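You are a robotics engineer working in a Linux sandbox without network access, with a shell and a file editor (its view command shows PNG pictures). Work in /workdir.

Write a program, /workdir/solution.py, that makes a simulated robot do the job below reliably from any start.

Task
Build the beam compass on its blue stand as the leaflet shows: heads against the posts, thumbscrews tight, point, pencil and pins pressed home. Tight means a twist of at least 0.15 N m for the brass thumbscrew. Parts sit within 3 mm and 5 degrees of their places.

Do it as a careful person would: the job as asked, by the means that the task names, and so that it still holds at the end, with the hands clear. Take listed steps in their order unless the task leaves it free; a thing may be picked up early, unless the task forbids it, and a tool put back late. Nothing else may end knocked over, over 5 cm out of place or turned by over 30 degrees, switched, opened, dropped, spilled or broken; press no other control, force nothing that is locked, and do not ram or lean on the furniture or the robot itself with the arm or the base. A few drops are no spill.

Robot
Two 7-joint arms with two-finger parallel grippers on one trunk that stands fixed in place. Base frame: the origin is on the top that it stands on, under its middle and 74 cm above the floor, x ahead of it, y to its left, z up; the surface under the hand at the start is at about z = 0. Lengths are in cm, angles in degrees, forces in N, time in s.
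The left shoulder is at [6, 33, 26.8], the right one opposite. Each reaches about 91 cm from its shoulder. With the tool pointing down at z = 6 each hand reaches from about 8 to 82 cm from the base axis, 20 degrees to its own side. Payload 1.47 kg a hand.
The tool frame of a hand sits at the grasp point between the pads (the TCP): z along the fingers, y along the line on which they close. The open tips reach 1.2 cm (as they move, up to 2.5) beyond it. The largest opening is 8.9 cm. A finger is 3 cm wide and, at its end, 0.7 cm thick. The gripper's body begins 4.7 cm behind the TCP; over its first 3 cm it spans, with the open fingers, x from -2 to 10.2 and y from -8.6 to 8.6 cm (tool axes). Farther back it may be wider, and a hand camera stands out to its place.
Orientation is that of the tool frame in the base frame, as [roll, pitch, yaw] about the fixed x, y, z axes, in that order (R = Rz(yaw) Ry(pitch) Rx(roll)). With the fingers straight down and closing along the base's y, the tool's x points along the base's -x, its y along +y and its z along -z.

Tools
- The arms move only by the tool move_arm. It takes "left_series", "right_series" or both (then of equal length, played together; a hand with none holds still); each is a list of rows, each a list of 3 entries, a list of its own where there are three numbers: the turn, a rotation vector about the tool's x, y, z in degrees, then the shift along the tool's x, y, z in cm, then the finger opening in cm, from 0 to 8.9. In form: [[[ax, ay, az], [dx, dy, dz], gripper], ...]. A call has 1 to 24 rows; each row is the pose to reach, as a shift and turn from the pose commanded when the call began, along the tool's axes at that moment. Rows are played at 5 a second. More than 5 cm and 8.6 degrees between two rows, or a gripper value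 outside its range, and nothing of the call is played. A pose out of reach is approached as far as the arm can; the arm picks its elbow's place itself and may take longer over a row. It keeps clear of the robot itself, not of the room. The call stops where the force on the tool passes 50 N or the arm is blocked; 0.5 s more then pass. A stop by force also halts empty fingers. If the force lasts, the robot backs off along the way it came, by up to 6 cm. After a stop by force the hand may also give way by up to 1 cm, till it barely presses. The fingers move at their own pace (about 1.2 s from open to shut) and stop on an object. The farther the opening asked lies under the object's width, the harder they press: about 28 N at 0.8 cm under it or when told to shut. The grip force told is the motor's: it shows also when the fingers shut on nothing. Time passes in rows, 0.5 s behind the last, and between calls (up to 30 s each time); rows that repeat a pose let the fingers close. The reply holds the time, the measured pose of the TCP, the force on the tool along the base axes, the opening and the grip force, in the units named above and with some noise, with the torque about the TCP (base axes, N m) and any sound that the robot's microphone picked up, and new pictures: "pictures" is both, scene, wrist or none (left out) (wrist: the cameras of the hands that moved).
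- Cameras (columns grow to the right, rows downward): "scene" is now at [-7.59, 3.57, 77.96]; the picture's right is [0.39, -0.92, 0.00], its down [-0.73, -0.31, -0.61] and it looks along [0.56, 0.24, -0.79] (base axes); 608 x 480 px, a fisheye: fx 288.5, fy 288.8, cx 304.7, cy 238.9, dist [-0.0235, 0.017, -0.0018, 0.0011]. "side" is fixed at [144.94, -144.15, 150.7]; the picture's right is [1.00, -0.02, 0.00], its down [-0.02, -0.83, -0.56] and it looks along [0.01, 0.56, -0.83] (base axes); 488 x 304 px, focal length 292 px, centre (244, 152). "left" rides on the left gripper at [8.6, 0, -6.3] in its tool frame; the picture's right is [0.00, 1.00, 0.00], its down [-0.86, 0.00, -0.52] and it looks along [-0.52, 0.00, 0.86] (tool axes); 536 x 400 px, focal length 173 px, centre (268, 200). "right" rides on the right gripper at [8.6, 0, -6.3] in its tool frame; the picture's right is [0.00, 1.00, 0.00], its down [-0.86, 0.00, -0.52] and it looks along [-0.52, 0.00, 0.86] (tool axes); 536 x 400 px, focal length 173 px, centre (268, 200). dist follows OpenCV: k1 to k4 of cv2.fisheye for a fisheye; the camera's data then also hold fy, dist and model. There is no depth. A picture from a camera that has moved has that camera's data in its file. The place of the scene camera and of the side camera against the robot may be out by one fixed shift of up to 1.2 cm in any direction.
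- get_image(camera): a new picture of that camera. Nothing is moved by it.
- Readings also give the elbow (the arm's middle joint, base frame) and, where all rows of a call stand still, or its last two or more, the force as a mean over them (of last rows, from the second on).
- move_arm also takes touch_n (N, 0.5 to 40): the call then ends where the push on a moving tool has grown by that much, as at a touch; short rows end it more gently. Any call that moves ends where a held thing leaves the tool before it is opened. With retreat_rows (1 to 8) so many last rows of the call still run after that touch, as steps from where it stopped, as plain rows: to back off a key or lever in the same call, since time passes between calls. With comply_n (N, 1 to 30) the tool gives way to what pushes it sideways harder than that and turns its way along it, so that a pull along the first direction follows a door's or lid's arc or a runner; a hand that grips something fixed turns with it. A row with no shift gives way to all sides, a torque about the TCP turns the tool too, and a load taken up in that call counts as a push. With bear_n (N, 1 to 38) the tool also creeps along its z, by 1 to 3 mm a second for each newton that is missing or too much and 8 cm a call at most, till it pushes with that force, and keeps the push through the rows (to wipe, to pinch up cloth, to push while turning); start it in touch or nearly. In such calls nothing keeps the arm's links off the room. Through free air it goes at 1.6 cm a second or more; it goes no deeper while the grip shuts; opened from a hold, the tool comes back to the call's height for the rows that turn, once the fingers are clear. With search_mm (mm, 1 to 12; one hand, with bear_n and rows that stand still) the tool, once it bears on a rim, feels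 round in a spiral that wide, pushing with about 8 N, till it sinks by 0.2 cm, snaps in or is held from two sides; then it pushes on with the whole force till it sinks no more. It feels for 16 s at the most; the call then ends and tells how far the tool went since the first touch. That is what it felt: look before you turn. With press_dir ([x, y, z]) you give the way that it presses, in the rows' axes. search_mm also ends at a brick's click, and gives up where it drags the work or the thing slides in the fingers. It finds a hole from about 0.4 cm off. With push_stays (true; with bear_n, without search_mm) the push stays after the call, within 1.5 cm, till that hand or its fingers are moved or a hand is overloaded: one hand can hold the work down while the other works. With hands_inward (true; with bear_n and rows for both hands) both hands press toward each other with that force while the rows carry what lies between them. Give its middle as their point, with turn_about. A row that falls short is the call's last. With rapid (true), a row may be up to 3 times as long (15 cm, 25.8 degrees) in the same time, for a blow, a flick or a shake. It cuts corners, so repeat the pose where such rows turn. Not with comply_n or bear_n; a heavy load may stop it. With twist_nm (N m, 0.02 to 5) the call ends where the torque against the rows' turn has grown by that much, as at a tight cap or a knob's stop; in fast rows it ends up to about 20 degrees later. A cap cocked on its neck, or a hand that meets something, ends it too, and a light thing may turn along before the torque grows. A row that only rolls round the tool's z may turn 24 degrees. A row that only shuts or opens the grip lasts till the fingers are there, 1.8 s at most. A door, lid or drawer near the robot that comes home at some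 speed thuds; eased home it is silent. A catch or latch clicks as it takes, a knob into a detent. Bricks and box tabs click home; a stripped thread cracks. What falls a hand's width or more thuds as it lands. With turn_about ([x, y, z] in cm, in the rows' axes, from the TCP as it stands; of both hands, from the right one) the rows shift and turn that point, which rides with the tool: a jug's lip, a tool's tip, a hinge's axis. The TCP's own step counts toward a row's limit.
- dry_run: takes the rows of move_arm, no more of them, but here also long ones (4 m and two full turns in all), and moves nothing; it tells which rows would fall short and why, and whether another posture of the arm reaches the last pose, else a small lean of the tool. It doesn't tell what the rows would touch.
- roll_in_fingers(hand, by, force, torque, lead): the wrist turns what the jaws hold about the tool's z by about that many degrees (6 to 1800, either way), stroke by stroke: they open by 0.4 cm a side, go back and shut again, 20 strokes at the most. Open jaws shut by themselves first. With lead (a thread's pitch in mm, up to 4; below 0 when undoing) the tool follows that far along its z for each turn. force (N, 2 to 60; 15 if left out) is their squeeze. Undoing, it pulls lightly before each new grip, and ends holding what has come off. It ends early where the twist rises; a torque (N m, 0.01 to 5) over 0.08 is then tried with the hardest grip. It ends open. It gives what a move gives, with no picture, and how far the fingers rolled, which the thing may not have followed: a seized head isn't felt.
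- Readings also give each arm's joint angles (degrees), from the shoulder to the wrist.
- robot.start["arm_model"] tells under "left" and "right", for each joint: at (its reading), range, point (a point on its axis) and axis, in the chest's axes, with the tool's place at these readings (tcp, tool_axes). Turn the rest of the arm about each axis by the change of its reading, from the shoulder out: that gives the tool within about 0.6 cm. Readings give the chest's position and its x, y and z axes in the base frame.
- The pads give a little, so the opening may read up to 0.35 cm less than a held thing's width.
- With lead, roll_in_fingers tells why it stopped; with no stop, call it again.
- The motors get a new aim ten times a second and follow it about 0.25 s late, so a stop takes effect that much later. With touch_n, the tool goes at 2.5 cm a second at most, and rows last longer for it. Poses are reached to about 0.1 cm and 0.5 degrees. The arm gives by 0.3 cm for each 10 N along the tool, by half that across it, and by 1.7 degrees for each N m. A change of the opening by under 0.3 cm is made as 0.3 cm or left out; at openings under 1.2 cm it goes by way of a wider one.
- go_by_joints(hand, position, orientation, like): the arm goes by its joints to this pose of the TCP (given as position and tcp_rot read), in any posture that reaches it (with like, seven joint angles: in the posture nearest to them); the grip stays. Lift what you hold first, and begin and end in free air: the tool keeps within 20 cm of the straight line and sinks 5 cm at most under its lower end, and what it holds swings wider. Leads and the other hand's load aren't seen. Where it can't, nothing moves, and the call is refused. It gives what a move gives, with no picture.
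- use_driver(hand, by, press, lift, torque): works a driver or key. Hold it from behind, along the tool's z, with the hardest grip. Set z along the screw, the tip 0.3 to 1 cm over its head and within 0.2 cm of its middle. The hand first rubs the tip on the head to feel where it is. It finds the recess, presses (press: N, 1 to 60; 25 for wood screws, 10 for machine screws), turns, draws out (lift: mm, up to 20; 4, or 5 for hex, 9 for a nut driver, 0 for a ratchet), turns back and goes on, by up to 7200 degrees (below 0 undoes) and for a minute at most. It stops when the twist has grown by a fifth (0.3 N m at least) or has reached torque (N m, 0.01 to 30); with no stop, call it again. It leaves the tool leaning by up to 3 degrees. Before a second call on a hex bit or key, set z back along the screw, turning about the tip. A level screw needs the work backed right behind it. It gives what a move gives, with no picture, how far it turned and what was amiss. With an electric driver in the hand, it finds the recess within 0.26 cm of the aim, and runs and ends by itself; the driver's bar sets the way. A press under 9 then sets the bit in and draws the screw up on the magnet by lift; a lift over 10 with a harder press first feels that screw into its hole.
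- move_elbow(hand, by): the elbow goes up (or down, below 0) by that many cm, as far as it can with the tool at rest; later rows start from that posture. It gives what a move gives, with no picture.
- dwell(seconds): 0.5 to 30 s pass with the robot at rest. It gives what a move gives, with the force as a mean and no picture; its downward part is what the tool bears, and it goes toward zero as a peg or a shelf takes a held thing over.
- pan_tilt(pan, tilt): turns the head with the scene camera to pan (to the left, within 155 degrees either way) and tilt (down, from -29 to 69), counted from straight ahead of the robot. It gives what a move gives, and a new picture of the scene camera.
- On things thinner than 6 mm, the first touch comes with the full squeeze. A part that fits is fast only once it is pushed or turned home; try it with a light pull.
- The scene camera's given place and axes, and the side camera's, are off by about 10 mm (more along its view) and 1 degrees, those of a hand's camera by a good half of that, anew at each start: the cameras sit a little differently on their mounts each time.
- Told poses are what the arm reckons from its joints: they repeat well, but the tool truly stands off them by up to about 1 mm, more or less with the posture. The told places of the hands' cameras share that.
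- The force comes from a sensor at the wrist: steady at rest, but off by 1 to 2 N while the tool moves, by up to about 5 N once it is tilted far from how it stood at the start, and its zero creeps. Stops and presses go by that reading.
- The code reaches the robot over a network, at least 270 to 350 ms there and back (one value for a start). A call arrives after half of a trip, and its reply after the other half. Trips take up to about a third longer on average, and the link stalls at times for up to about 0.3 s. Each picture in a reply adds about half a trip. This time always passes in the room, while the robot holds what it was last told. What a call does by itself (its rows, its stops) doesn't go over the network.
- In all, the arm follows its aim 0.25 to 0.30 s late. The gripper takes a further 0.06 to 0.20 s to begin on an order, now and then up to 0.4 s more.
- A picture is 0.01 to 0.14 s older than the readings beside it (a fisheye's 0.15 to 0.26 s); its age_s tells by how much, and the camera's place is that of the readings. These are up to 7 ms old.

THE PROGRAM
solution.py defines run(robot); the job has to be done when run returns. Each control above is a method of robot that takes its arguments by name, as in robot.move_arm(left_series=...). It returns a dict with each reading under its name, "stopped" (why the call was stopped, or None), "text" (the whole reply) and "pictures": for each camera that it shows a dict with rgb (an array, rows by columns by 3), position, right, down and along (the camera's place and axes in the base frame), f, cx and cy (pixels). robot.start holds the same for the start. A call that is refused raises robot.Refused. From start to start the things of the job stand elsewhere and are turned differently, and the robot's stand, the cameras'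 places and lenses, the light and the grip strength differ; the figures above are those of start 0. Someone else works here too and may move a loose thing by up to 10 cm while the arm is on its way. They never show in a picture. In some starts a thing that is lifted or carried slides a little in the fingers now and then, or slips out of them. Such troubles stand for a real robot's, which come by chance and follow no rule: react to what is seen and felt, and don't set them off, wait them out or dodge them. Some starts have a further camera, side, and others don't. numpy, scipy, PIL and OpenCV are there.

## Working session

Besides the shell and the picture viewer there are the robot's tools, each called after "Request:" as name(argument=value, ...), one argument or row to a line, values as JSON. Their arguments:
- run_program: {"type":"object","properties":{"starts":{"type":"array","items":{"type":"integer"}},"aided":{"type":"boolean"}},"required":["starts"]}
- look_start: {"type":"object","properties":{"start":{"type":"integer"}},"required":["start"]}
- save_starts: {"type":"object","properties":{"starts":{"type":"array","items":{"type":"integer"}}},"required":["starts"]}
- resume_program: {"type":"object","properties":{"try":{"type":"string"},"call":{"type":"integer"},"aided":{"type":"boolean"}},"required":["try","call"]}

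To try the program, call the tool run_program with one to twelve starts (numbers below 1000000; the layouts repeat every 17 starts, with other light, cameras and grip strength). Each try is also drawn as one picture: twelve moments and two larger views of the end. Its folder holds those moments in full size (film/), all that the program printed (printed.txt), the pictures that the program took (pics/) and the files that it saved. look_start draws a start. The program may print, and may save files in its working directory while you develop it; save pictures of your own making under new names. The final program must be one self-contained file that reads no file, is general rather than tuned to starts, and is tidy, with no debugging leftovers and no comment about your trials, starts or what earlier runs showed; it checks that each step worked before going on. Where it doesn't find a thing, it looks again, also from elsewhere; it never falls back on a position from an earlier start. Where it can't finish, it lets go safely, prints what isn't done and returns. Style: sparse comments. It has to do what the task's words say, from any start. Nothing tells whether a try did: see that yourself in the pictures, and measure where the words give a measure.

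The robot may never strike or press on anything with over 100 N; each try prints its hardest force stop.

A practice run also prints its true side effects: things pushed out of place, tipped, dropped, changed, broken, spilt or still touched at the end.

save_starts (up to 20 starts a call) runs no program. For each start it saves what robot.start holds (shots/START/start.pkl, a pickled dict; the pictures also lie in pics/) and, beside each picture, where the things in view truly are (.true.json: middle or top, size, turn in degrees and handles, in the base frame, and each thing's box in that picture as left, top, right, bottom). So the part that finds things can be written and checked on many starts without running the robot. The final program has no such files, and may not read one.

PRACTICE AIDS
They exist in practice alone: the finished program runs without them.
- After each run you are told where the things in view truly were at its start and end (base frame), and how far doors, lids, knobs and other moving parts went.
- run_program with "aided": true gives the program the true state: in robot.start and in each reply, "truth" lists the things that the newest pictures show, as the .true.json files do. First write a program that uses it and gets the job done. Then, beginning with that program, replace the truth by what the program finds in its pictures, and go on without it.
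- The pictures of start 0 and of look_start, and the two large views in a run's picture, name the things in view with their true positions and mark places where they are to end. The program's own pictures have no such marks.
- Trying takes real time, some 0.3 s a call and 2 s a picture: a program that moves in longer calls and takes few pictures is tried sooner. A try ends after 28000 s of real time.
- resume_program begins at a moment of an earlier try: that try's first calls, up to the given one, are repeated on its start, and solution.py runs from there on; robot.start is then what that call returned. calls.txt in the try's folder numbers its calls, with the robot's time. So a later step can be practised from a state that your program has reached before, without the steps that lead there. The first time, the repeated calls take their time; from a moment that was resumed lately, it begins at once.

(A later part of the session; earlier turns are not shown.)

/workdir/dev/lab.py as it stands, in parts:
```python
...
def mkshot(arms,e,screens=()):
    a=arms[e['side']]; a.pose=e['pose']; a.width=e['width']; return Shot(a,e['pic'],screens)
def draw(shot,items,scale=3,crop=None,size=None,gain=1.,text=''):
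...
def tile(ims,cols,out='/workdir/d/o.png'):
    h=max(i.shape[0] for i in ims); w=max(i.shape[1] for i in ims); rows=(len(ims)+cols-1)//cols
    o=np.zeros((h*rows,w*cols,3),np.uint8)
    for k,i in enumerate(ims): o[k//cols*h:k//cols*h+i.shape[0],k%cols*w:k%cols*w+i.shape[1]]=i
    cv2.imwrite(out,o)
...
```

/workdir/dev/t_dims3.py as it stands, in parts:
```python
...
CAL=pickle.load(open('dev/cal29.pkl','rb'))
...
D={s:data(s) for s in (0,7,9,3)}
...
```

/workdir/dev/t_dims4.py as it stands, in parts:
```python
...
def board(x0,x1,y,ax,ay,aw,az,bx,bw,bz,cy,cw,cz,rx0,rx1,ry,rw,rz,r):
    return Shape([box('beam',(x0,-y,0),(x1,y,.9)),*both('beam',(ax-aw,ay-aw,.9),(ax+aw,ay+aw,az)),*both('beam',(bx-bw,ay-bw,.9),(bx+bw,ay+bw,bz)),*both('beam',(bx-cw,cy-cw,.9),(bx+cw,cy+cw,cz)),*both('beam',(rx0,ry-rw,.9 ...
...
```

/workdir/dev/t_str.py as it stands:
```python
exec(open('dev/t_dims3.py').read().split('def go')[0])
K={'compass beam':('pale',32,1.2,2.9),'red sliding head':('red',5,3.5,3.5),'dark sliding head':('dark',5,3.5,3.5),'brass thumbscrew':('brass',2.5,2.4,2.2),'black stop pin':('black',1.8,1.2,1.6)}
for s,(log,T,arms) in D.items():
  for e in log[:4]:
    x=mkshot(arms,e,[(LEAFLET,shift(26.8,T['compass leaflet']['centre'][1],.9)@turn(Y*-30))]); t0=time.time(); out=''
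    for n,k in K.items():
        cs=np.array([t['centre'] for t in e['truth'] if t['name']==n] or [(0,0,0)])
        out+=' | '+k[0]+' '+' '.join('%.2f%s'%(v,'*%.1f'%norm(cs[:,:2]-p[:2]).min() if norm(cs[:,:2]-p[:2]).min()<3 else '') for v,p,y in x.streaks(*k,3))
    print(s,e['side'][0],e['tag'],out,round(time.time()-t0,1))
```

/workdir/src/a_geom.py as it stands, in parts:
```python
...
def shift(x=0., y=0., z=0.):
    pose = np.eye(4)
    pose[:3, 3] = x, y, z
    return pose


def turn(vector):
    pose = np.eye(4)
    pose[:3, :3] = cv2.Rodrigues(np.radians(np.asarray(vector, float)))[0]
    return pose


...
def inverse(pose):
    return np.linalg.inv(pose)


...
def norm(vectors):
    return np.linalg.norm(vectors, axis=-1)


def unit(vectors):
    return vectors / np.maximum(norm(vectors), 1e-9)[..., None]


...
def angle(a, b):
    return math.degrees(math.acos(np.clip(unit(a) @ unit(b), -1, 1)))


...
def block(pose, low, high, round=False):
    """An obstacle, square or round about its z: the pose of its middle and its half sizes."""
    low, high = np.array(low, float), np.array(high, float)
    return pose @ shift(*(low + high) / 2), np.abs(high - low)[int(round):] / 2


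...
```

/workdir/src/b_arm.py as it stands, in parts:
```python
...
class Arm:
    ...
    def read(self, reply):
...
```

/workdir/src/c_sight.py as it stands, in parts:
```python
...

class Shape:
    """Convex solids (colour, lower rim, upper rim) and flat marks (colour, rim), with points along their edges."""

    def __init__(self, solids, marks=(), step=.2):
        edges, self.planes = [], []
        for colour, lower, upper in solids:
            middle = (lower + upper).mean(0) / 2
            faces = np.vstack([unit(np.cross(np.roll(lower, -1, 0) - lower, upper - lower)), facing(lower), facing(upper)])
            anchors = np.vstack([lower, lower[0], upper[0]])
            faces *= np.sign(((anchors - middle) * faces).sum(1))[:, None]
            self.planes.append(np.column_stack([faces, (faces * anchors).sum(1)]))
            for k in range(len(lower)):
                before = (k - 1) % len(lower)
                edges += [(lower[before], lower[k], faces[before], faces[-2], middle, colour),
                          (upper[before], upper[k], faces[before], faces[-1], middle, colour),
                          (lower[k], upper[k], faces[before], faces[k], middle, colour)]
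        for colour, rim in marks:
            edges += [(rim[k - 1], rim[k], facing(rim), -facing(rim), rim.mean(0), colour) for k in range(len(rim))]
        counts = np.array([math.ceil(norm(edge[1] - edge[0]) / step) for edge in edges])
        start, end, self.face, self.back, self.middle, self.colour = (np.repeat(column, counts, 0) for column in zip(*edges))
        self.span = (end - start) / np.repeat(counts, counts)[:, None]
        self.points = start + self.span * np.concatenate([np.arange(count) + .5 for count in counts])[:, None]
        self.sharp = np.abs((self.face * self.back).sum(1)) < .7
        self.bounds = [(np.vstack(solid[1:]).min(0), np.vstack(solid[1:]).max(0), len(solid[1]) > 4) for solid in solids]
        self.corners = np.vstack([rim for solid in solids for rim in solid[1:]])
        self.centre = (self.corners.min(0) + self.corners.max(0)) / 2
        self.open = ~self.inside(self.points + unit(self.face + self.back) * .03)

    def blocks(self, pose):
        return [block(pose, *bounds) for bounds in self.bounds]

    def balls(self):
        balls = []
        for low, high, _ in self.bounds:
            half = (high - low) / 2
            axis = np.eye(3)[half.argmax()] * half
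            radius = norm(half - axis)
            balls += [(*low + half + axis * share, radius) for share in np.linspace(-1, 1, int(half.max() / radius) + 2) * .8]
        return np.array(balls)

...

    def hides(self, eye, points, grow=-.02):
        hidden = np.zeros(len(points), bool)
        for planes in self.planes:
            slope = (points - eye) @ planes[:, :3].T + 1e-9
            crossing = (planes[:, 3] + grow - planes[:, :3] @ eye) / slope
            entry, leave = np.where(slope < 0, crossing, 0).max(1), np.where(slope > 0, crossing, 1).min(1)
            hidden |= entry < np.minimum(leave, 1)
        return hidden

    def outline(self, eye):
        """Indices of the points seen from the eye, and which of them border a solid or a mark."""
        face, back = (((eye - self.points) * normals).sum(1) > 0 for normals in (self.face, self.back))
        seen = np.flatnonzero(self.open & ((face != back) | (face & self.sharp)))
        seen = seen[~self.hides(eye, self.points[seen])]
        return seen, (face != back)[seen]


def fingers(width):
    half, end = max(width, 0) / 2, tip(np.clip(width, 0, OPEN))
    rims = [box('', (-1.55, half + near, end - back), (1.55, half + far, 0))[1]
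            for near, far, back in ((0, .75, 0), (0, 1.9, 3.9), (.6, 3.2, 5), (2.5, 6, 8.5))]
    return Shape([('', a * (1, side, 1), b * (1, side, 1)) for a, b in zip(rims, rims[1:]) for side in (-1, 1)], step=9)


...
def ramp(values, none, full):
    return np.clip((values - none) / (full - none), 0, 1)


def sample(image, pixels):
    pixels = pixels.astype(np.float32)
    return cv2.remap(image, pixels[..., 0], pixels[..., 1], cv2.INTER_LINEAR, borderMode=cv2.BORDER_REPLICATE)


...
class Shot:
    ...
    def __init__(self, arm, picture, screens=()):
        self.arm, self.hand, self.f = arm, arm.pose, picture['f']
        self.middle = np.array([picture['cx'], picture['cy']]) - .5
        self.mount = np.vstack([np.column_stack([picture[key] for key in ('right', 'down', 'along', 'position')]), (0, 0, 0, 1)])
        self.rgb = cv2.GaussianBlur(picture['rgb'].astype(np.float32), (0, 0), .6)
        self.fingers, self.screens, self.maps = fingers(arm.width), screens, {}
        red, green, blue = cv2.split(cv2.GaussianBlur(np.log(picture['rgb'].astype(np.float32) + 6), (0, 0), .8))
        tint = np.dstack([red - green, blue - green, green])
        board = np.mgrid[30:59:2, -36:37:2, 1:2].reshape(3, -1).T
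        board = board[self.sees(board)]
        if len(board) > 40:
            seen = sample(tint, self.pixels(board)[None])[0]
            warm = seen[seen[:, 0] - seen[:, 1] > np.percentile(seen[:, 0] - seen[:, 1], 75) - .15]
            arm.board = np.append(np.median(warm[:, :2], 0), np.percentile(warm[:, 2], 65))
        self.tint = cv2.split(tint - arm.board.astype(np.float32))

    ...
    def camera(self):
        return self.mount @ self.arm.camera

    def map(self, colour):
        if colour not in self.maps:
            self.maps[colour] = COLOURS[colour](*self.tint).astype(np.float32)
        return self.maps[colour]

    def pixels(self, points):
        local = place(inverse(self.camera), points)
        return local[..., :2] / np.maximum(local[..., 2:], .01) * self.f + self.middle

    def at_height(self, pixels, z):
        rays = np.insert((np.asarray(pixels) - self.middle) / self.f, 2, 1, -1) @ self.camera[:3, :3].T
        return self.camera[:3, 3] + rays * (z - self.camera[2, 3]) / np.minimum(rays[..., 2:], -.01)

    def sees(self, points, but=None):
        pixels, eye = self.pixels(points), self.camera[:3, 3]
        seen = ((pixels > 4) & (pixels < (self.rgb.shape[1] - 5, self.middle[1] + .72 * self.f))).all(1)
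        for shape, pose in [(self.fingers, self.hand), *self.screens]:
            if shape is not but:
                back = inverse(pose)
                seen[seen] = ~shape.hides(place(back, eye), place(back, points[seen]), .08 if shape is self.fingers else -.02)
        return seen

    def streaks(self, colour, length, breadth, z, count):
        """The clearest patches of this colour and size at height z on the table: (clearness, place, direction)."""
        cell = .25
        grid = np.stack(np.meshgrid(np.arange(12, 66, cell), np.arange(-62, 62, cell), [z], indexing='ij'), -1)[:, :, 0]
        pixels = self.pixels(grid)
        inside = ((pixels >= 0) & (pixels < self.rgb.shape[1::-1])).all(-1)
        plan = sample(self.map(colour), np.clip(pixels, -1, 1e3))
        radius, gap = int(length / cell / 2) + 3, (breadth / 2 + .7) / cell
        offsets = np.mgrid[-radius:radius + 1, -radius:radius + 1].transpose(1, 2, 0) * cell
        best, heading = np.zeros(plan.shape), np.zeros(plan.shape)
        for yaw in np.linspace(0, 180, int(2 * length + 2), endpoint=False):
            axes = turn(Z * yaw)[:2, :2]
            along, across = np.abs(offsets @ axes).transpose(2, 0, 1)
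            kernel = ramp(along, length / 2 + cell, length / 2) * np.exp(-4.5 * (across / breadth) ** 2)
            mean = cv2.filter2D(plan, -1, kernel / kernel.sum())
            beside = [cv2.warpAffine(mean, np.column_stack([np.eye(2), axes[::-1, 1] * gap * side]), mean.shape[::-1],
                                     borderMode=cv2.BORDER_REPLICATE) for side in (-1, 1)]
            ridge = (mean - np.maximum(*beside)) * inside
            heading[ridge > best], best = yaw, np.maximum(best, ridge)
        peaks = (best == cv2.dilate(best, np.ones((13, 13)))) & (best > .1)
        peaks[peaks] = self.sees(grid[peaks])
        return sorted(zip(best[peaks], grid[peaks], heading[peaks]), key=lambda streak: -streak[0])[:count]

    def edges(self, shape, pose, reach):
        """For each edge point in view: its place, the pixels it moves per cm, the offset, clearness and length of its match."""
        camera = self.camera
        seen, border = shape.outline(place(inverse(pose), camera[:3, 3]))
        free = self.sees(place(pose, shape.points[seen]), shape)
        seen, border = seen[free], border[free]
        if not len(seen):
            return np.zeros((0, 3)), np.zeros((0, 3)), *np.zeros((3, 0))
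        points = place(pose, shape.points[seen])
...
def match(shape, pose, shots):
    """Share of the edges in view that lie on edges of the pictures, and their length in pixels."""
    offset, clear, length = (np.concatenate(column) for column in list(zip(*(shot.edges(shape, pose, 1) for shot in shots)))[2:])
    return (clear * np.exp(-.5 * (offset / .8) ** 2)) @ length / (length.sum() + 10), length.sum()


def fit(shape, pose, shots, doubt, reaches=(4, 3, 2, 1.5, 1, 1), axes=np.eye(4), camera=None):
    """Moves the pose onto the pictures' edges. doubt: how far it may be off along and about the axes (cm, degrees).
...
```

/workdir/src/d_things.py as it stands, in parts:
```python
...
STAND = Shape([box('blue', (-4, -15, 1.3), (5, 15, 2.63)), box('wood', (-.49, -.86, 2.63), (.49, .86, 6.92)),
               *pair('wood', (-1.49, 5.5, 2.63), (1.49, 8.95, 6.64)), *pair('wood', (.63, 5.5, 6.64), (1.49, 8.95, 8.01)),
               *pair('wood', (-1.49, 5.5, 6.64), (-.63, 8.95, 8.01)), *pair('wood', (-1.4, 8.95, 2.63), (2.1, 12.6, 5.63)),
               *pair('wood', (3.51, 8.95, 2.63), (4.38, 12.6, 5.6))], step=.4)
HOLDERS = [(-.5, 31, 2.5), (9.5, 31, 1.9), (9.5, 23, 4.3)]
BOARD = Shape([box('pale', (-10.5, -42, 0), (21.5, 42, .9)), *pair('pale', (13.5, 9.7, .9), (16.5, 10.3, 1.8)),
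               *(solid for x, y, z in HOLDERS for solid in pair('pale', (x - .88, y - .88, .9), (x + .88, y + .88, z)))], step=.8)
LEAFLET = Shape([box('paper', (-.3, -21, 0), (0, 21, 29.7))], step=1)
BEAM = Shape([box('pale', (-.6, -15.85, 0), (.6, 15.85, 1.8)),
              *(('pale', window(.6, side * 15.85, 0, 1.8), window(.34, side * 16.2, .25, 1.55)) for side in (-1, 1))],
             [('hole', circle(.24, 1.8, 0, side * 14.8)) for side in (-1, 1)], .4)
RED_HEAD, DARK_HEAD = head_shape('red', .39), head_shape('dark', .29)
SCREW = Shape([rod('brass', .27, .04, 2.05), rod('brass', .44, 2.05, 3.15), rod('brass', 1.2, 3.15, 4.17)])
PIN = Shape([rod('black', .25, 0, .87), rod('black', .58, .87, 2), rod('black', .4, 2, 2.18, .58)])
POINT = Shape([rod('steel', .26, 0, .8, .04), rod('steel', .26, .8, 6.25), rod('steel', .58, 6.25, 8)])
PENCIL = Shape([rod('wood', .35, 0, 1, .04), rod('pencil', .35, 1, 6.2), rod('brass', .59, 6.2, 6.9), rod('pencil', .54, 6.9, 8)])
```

```bash
cd /workdir && python3 - <<'E'
s=open('src/c_sight.py').read()
a=s.index("        cell = .25\n"); b=s.index("    def edges(self")
s=s[:a]+"""        cell = .25
        grid = np.stack(np.meshgrid(np.arange(10, 66, cell), np.arange(-62, 62, cell), [z], indexing='ij'), -1)[:, :, 0]
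        seen = self.sees(grid[2::4, 2::4].reshape(-1, 3)).reshape(len(grid) // 4, -1).repeat(4, 0).repeat(4, 1)
        plan = sample(self.map(colour), np.clip(self.pixels(grid), -1, 1e3))
        disc = cv2.getStructuringElement(cv2.MORPH_ELLIPSE, (int(breadth / cell) * 2 + 1,) * 2)
        plan = ramp(cv2.morphologyEx(plan, cv2.MORPH_TOPHAT, disc), .05, .3 if colour == 'pale' else .7) * seen
        radius = int(length / cell / 2) + 10
        offsets = np.mgrid[-radius:radius + 1, -radius:radius + 1].transpose(1, 2, 0) * cell
        best, heading = np.zeros(plan.shape), np.zeros(plan.shape)
        for yaw in np.linspace(0, 180, int(2 * length + 2), endpoint=False):
            along, across = np.abs(offsets @ turn(Z * yaw)[:2, :2]).transpose(2, 0, 1)
            body = ramp(along, length / 2 + cell, length / 2) * np.exp(-4.5 * (across / breadth) ** 2)
            beyond = np.maximum(along - length / 2, across - breadth / 2)
            rim = ((beyond > .5) & (beyond < 1.5)) * (1 + 2 * (across < breadth / 2))
            response = cv2.filter2D(plan, -1, body / body.sum() - 1.5 * rim / rim.sum())
            heading[response > best], best = yaw, np.maximum(best, response)
        peaks = (best == cv2.dilate(best, np.ones((13, 13)))) & (best > .1)
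        return sorted(zip(best[peaks], grid[peaks], heading[peaks]), key=lambda streak: -streak[0])[:count]

"""+s[b:]
open('src/c_sight.py','w').write(s)
E
python3 dev/t_str.py
```

```text
0 l survey0  | pale 0.81*0.5 0.22 0.20 | red 0.83*0.2 0.13 | dark 0.66*1.9 0.61*0.7 0.28 | brass 0.84*1.5 0.83*1.5 0.17 | black 0.61 0.57 0.56*0.4 0.6
0 l survey1  | pale 0.32 0.32 0.32 | red 0.73*0.5 | dark 0.28 0.25 0.23 | brass 0.83*0.2 0.13 0.13 | black 0.66*0.3 0.55 0.54 0.6
0 r survey0  | pale 0.83*0.0 0.25 0.25 | red 0.50*2.5 0.50*1.4 | dark 0.65*0.7 0.39 0.38 | brass 0.71*1.5 0.45 0.44 | black 0.68 0.57 0.56*0.1 0.6
0 r survey1  | pale 0.57 0.44 0.34*2.4 | red  | dark 0.65*1.2 0.22 0.20 | brass 0.66*1.2 0.18 0.17 | black 0.57*0.1 0.49 0.48 0.6
7 l survey0  | pale 0.75*0.5 0.36 0.26 | red 0.71*0.3 0.16 | dark 0.66 0.57*0.3 0.36 | brass 0.71*1.3 0.18 0.14 | black 0.63*0.2 0.58 0.56*1.0 0.6
7 l survey1  | pale 0.23 0.22 0.22 | red 0.80*0.3 | dark 0.36 0.34 0.24 | brass 0.67*1.1 0.23 0.17 | black 0.64*0.2 0.59 0.56 0.6
7 r survey0  | pale 0.78*0.4 0.24 0.23 | red 0.70*2.2 0.69*0.7 | dark 0.46*1.4 0.30 0.28 | brass 0.74*1.5 0.71*1.0 0.55 | black 0.55*0.3 0.45 0.43 0.6
7 r survey1  | pale 0.40 0.39 0.39*2.8 | red  | dark 0.55*0.9 0.19 0.19 | brass 0.60*1.0 0.21 0.19 | black 0.47 0.45 0.44 0.6
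9 l survey0  | pale 0.79*0.7 0.48 0.19 | red 0.70*0.2 0.14 | dark 0.67*2.0 0.62*0.8 0.28 | brass 0.79*1.6 0.73*1.3 0.20 | black 0.63 0.61*0.4 0.58 0.6
9 l survey1  | pale 0.51 0.51*1.6 0.49 | red 0.63*0.2 | dark 0.29 0.27 0.23 | brass 0.59*1.1 0.49 0.31 | black 0.63*0.4 0.57 0.56 0.6
9 r survey0  | pale 0.81*0.5 0.43 0.33 | red 0.68 | dark 0.68*0.3 0.28 0.27 | brass 0.67*0.8 0.40 0.35 | black 0.68 0.59 0.53 0.6
9 r survey1  | pale 0.42 0.42 0.34 | red  | dark 0.73*0.5 0.30 0.28 | brass 0.61 0.59*0.8 0.45 | black 0.49 0.48 0.47*0.3 0.6
3 l survey0  | pale 0.77*0.3 0.21 0.18 | red 0.84*0.2 | dark 0.73 0.29 0.29 | brass 0.74*1.3 0.27 0.18 | black 0.63*0.3 0.56 0.45 0.6
3 l survey1  | pale 0.35 0.34*1.9 0.34 | red 0.76*0.1 | dark 0.25 0.25 0.24 | brass 0.57*0.8 0.37 0.30 | black 0.66*0.3 0.63 0.57 0.6
3 r survey0  | pale 0.83*0.3 0.26 0.25 | red 0.64*0.6 | dark 0.79*0.5 0.31 0.26 | brass 0.69*1.4 0.45 0.43 | black 0.48*0.3 0.45 0.40 0.6
3 r survey1  | pale 0.42*0.6 0.41 0.40 | red  | dark 0.69*0.3 0.18 0.16 | brass 0.55*1.0 0.23 | black 0.53*0.3 0.52 0.50 0.6
```

```bash
cd /workdir && python3 - <<'E'
s=open('src/c_sight.py').read()
a=s.index("    def hides(self"); b=s.index("    def outline(self")
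s=s[:a]+s[b:]
s=s.replace("""        seen = seen[~self.hides(eye, self.points[seen])]
""","""        for planes in self.planes:
            seen = seen[~behind(planes, eye, self.points[seen], -.02)]
""")
s=s.replace("""class Shape:
""","""def behind(planes, eye, points, grow):
    slope = (points - eye) @ planes[:, :3].T + 1e-9
    crossing = (planes[:, 3] + grow - planes[:, :3] @ eye) / slope
    return np.where(slope < 0, crossing, 0).max(1) < np.where(slope > 0, crossing, 1).min(1).clip(None, 1)


class Shape:
""")
s=s.replace("""        self.bounds = [(np.vstack(solid[1:]).min(0), np.vstack(solid[1:]).max(0), len(solid[1]) > 4) for solid in solids]
        self.corners = np.vstack([rim for solid in solids for rim in solid[1:]])
""","""        self.hulls = [np.vstack(solid[1:]) for solid in solids]
        self.corners = np.vstack(self.hulls)
""")
s=s.replace("""[block(pose, *bounds) for bounds in self.bounds]""","""[block(pose, hull.min(0), hull.max(0), len(hull) > 8) for hull in self.hulls]""")
s=s.replace("""        for low, high, _ in self.bounds:
            half = (high - low) / 2
            axis = np.eye(3)[half.argmax()] * half
            radius = norm(half - axis)
            balls += [(*low + half + axis * share, radius) for share in np.linspace(-1, 1, int(half.max() / radius) + 2) * .8]
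""","""        for hull in self.hulls:
            half = np.ptp(hull, axis=0) / 2
            axis = np.eye(3)[half.argmax()] * half
            radius = norm(half - axis)
            balls += [(*hull.mean(0) + axis * share, radius) for share in np.linspace(-.8, .8, int(half.max() / radius) + 2)]
""")
s=s.replace("""        self.fingers, self.screens, self.maps = fingers(arm.width), screens, {}
""","""        self.maps, self.screens = {}, []
        for shape, pose, grow in [(fingers(arm.width), self.hand, .08), *((*screen, -.02) for screen in screens)]:
            for planes, hull in zip(shape.planes, shape.hulls):
                pixels = self.pixels(place(pose, hull))
                self.screens.append((shape, inverse(pose), planes, grow, pixels.min(0) - 15, pixels.max(0) + 15))
""")
a=s.index("        for shape, pose in [(self.fingers"); b=s.index("    def streaks(")
s=s[:a]+"""        least, most = pixels[seen].min(0, initial=1e9), pixels[seen].max(0, initial=-1e9)
        for shape, back, planes, grow, low, high in self.screens:
            if shape is not but and low[0] < most[0] and low[1] < most[1] and high[0] > least[0] and high[1] > least[1]:
                seen[seen] = ~behind(planes, place(back, eye), place(back, points[seen]), grow)
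        return seen

"""+s[b:]
s=s.replace("def streaks(self, colour, length, breadth, z, count):","def streaks(self, shape, colour, length, breadth, z, count):")
s=s.replace("self.sees(grid[2::4, 2::4].reshape(-1, 3))","self.sees(grid[2::4, 2::4].reshape(-1, 3), shape)").replace("np.arange(10, 66, cell)","np.arange(10, 64, cell)")
a=s.index("    def at_height("); b=s.index("    def sees(")
s=s[:a]+s[b:]
open('src/c_sight.py','w').write(s)
E
cat >> src/d_things.py <<'E'
class Part:
    """patch: colour, length, breadth and middle of what shows from above. ups: what may point up at rest.

    pinches: middle, closing line and width of each way to hold it, and how far the fingertips go past that middle.
    """

    def __init__(self, name, side, shape, patch, ups, pinches, holder=None):
        self.name, self.side, self.shape, self.ups, self.pinches, self.holder = name, side, shape, ups, pinches, holder
        self.colour, self.length, self.breadth, self.spot = patch
        self.round = len(shape.hulls[0]) > 8
        self.pose = self.grip = None

    @property
    def place(self):
        return place(self.pose, self.spot)

    def resting(self, up, yaw, point, floor):
        pose = turn(Z * yaw) @ turn(unit(np.cross(up, Z) + 1e-6 * Y) * angle(up, Z))
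        return shift(*point[:2] - place(pose, self.spot)[:2], floor - place(pose, self.shape.corners)[:, 2].min()) @ pose


def lying(slope):
    return X * math.cos(math.radians(slope)) + Z * math.sin(math.radians(slope))


def make_parts():
    parts = {'beam': Part('the beam', 'left', BEAM, ('pale', 32, 1.2, (0, 0, .9)), [Z, X, -Z],
                          [((0, 0, .9), X, 1.2, .6), ((0, 0, .9), Z, 1.8, .3)])}
    for side, sign, colour, head in (('right', -1, 'dark', DARK_HEAD), ('left', 1, 'red', RED_HEAD)):
        parts['head', side] = Part(f'the {colour} head', side, head, (colour, 5, 3.5, (1.25, 0, 1.8)), [Z, -Z, Y, -Y, X, -X],
                                   [((1.25, .4 * sign, 1.8), X, 5.3, 1.35), ((1.25, 0, 1.8), Y, 3, 1.2)])
        parts['screw', side] = Part(f'the {side} thumbscrew', side, SCREW, ('brass', 2.5, 2.4, (0, 0, 3.5)), [lying(16), -Z],
                                    [((0, 0, 3.65), Y, 2.4, .95)], HOLDERS[0])
        parts['pin', side] = Part(f'the {side} pin', side, PIN, ('black', 1.8, 1.2, (0, 0, 1.3)), [X, -Z],
                                  [((0, 0, 1.5), Y, 1.2, .5)], HOLDERS[1])
    parts['tip', 'right'] = Part('the point', 'right', POINT, ('steel', 7, .8, (0, 0, 4.5)), [lying(5)],
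                                 [((0, 0, 7.1), Y, 1.2, .6)], HOLDERS[2])
    parts['tip', 'left'] = Part('the pencil', 'left', PENCIL, ('pencil', 7, .9, (0, 0, 4.5)), [lying(5)],
                                [((0, 0, 7.1), Y, 1.15, .6)], HOLDERS[2])
    return parts


class World:
    """What is known of the table, the board, the stand, the leaflet and the parts."""

    def __init__(self):
        self.board = self.stand = self.leaflet = None
        self.parts = make_parts()

    def things(self, but=()):
        things = [(BOARD, self.board), (STAND, self.stand), (LEAFLET, self.leaflet)]
        things += [(part.shape, part.pose) for part in self.parts.values() if part.grip is None and part not in but]
        return [(shape, pose) for shape, pose in things if pose is not None]

    def blocks(self, but=()):
        base = np.eye(4)
        wall = 63 if self.board is None else self.board[1, 3] + 68.5
        blocks = [block(base, (-50, -99, -9), (64, 99, 0)), block(base, (-50, wall, 0), (99, 199, 99)),
                  block(base, (-50, -99, 0), (-21, 99, 99)), block(base, (-6, -5, 0), (4, 5, 99))]
        if self.leaflet is None:
            blocks += [block(shift(27, 0, .9) @ turn(Y * -30), (-.5, -27, 0), (0, 27, 30)), block(base, (25, -50, 0), (61, 50, 9))]
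        return blocks + [part for shape, pose in self.things(but) for part in shape.blocks(pose)]

    def floor(self, point):
        for (shape, pose), top in (((STAND, self.stand), 2.65), ((BOARD, self.board), .9)):
            local, hull = place(inverse(pose), point)[:2], shape.hulls[0][:, :2]
            if (local > hull.min(0)).all() and (local < hull.max(0)).all():
                return top
        return 0.

    def guesses(self, part, shots, heights):
        """Groups of poses that the part may have, a group for each place where it seems to be."""
        groups, places = [], []
        if part.holder:
            x, y, _ = part.holder
            groups.append([self.board @ shift(x, y if part.side == 'left' else -y, .9)])
        for shot, z in itertools.product(shots, heights):
            rise = part.breadth * .6 + z
            for _, point, yaw in shot.streaks(part.shape, part.colour, part.length, part.breadth, rise, 6 if part.colour == 'black' else 2):
                if all(norm(point - known) > 1.2 for known in places):
                    places.append(point)
                    floor = self.floor(point) if z == heights[0] else z
                    yaws = [yaw + 90] if part.shape is BEAM else [yaw, yaw + 180] if part.length > 6 else range(0, 360, 45)
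                    groups.append([part.resting(up, yaw, point, floor) for up in part.ups
                                   for yaw in ([0] if part.round and abs(up[2]) > .9 else yaws)])
        return groups

    def sightings(self, part, shots, wanted=lambda point: True, heights=(.9,)):
        """Poses at which the pictures show the part, with their scores, best first."""
        found = []
        for group in self.guesses(part, shots, heights):
            point = place(group[0], part.spot)
            views = sorted(shots, key=lambda shot: norm(shot.camera[:3, 3] - point) / (.1 + shot.share(part.shape, group[0])))[:2]
            if wanted(point):
                rough = [fit(part.shape, pose, views, (1.5, 1.5, .3, 3, 3, 25), (8, 5, 3, 2)) for pose in group]
                rough.sort(key=lambda pose: -match(part.shape, pose, views))
                fine = [refine(part, pose, views) for pose in rough[:4]]
                found.append(max(((match(part.shape, pose, views), pose) for pose in fine), key=lambda sighting: sighting[0]))
        return sorted(found, key=lambda sighting: -sighting[0])


def refine(part, pose, shots):
    return fit(part.shape, pose, shots, (1, 1, .3, 2, 2, 10), (3, 2, 1.5, 1, 1))


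E
python3 - <<'E'
s=open('/workdir/src/c_sight.py').read()
s=s.replace('''    def streaks(''','''    def share(self, shape, pose):
        return self.sees(place(pose, shape.points[::7]), shape).mean()

    def streaks(''')
s=s.replace('''pictures, and their length in pixels."""''','''pictures."""''').replace("(length.sum() + 10), length.sum()","(length.sum() + 10)")
open('/workdir/src/c_sight.py','w').write(s)
E
cat > dev/t_loc.py <<'E'
exec(open('dev/t_dims3.py').read().split('def go')[0])
NAME={'beam':'compass beam',('head','left'):'red sliding head',('head','right'):'dark sliding head',('screw','left'):'brass thumbscrewL',('screw','right'):'brass thumbscrewR',('pin','left'):'black stop pinL',('pin','right'):'black stop pinR',('tip','left'):'blue pencil stub',('tip','right'):'steel centre point'}
for s,(log,T,arms) in D.items():
  w=World(); w.stand=w.board=CAL[s,'left'][1]; w.leaflet=shift(26.8,T['compass leaflet']['centre'][1],.9)@turn(Y*-30)
  for k,p in w.parts.items():
    n=NAME[k]; out=''; sg=1 if p.side=='left' else -1
    for tag in ('survey',n):
        shots=[mkshot(arms,e,w.things()) for e in log if e['side']==p.side and e['tag'].startswith(tag)]; t0=time.time()
        if not shots: continue
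        f=w.sightings(p,shots,(lambda q:True) if k=='beam' else lambda q:(q[1]-w.board[1,3])*sg>-3)
        out+=' | %.1fs '%(time.time()-t0)+' '.join('%.2f%s'%(v,'*%.2f/%d'%(d,angle(P[:3,2],Z)) if (d:=norm(place(P,p.shape.centre)-T[n]['centre']))<2 else '') for v,P in f[:4])
    print(s,n[:12].ljust(12),out)
E
python3 dev/t_loc.py
```

```text
0 compass beam  | 1.1s 0.48*0.15/0 0.29 0.22 0.18
0 dark sliding  | 2.2s 0.67*0.15/0 0.18 0.14 | 2.3s 0.69*0.13/0 0.19 0.10
0 brass thumbs  | 0.5s 0.59*0.17/73 0.23 0.18 0.13 | 0.5s 0.61*0.13/73 0.16 0.15 0.11
0 black stop p  | 1.1s 0.66*0.13/89 0.45 0.42 0.36 | 0.9s 0.70*0.15/90 0.47 0.40 0.33
0 red sliding   | 0.9s 0.66*0.07/0 | 0.9s 0.64*0.09/0
0 brass thumbs  | 0.5s 0.57*0.14/0 0.25*0.46/179 0.23 0.21 | 0.6s 0.58*0.11/2 0.25 0.15*1.48/73 0.15
0 black stop p  | 1.0s 0.63*0.11/90 0.44 0.40 0.39 | 1.0s 0.69*0.11/90 0.42 0.33 0.28
0 steel centre  | 0.3s 0.55 0.53 0.52 0.39*0.15/0 | 0.3s 0.52 0.50 0.31*0.30/0
0 blue pencil   | 0.3s 0.40*0.15/0 0.14 0.08 | 0.3s 0.50*0.24/1 0.10 0.07
7 compass beam  | 1.0s 0.48*0.09/2 0.36 0.27 0.27
7 dark sliding  | 1.8s 0.70 0.27 0.15 | 2.9s 0.35 0.26 0.16 0.13
7 brass thumbs  | 0.4s 0.62*0.12/74 0.20 0.19 | 0.4s 0.59*0.17/74 0.25 0.13 0.10
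7 black stop p  | 1.1s 0.60*0.10/90 0.39 0.33 0.30 | 1.2s 0.71*0.09/89 0.50 0.46 0.36
7 red sliding   | 0.9s 0.65*0.15/0 | 0.9s 0.66*0.13/0
7 brass thumbs  | 0.5s 0.59*0.11/73 0.23 0.23 0.12 | 0.5s 0.53*0.09/73 0.18 0.13 0.12
7 black stop p  | 0.9s 0.59*0.17/90 0.40 0.39 0.30 | 0.9s 0.68*0.11/90 0.46 0.29 0.27
7 steel centre  | 0.3s 0.41 0.41 0.39 0.36*0.33/0 | 0.4s 0.37 0.36 0.35 0.33*0.21/0
7 blue pencil   | 0.3s 0.43*0.14/0 0.12 0.08 | 0.3s 0.53*0.20/1 0.10
9 compass beam  | 1.0s 0.77*0.77/172 0.70*1.33/4 0.63
9 dark sliding  | 2.0s 0.68*0.21/0 0.23 0.13 | 2.2s 0.71*0.17/0 0.24 0.20 0.17
9 brass thumbs  | 0.5s 0.56*0.22/73 0.26 0.18 0.11 | 0.4s 0.60*0.25/74 0.17 0.15 0.08
9 black stop p  | 1.1s 0.60*0.15/90 0.44 0.43 0.37 | 0.9s 0.62*0.13/90 0.49 0.33 0.32
9 red sliding   | 0.9s 0.64*0.12/178 | 0.8s 0.70*0.17/0
9 brass thumbs  | 0.4s 0.66*0.09/73 0.16 0.11 | 0.5s 0.58*0.06/73 0.12 0.11 0.09
9 black stop p  | 1.1s 0.68*0.14/90 0.48 0.42 0.36 | 1.0s 0.64*0.15/89 0.44 0.34 0.31
9 steel centre  | 0.3s 0.30 0.30 0.30 0.25*0.24/0 | 0.3s 0.44 0.31*0.21/1 0.21 0.20
9 blue pencil   | 0.4s 0.41*0.25/1 0.15 0.10 0.10 | 0.2s 0.51*0.03/1 0.09
3 compass beam  | 1.0s 0.56*0.32/5 0.53*0.37/176 0.40 0.17
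3 dark sliding  | 2.3s 0.66*0.11/0 0.17 0.13 | 1.7s 0.72*0.15/0 0.12 0.09
3 brass thumbs  | 0.5s 0.64*0.10/73 0.24 0.19 0.12 | 0.5s 0.55*0.11/74 0.24 0.13 0.09
3 black stop p  | 1.0s 0.63*0.82/179 0.44 0.41 0.29 | 1.1s 0.67*0.09/90 0.48 0.36 0.33
3 red sliding   | 0.9s 0.64*0.12/0 | 0.8s 0.69*0.06/0
3 brass thumbs  | 0.4s 0.60*0.15/73 0.20 0.17 | 0.5s 0.60*0.11/72 0.32 0.14 0.08
3 black stop p  | 1.0s 0.63*0.13/89 0.42 0.41 0.37 | 0.9s 0.71*0.10/90 0.37 0.36 0.34
3 steel centre  | 0.3s 0.54 0.39 0.36*0.20/0 0.12 | 0.3s 0.59 0.31*0.20/0 0.27
3 blue pencil   | 0.3s 0.48*0.14/0 0.13 0.10 0.07 | 0.3s 0.53*0.20/1 0.12 0.09
```

```bash
cd /workdir && cat > dev/t_fp.py <<'E'
exec(open('dev/t_loc.py').read().split('for s,')[0])
ims=[]
for s,k in ((0,('tip','right')),(3,('tip','right')),(7,('pin','right')),(9,('pin','left')),(9,'beam')):
    log,T,arms=D[s]
    w=World(); w.stand=w.board=CAL[s,'left'][1]; w.leaflet=shift(26.8,T['compass leaflet']['centre'][1],.9)@turn(Y*-30); p=w.parts[k]
    shots=[mkshot(arms,e,w.things()) for e in log if e['side']==p.side and e['tag'].startswith('survey')]
    f=w.sightings(p,shots,lambda q:(q[1]-w.board[1,3])*(1 if p.side=='left' else -1)>-3 or k=='beam')
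    for v,P in f[:3]: ims+=[draw(x,[(p.shape,P)],3,size=(100,100),text='%.2f %s'%(v,P[:3,3].round(1))) for x in shots]
    ims+=[ims[0]*0]*(-len(ims)%6)
tile(ims,6)
E
python3 dev/t_fp.py
```

```text
(no output)
```

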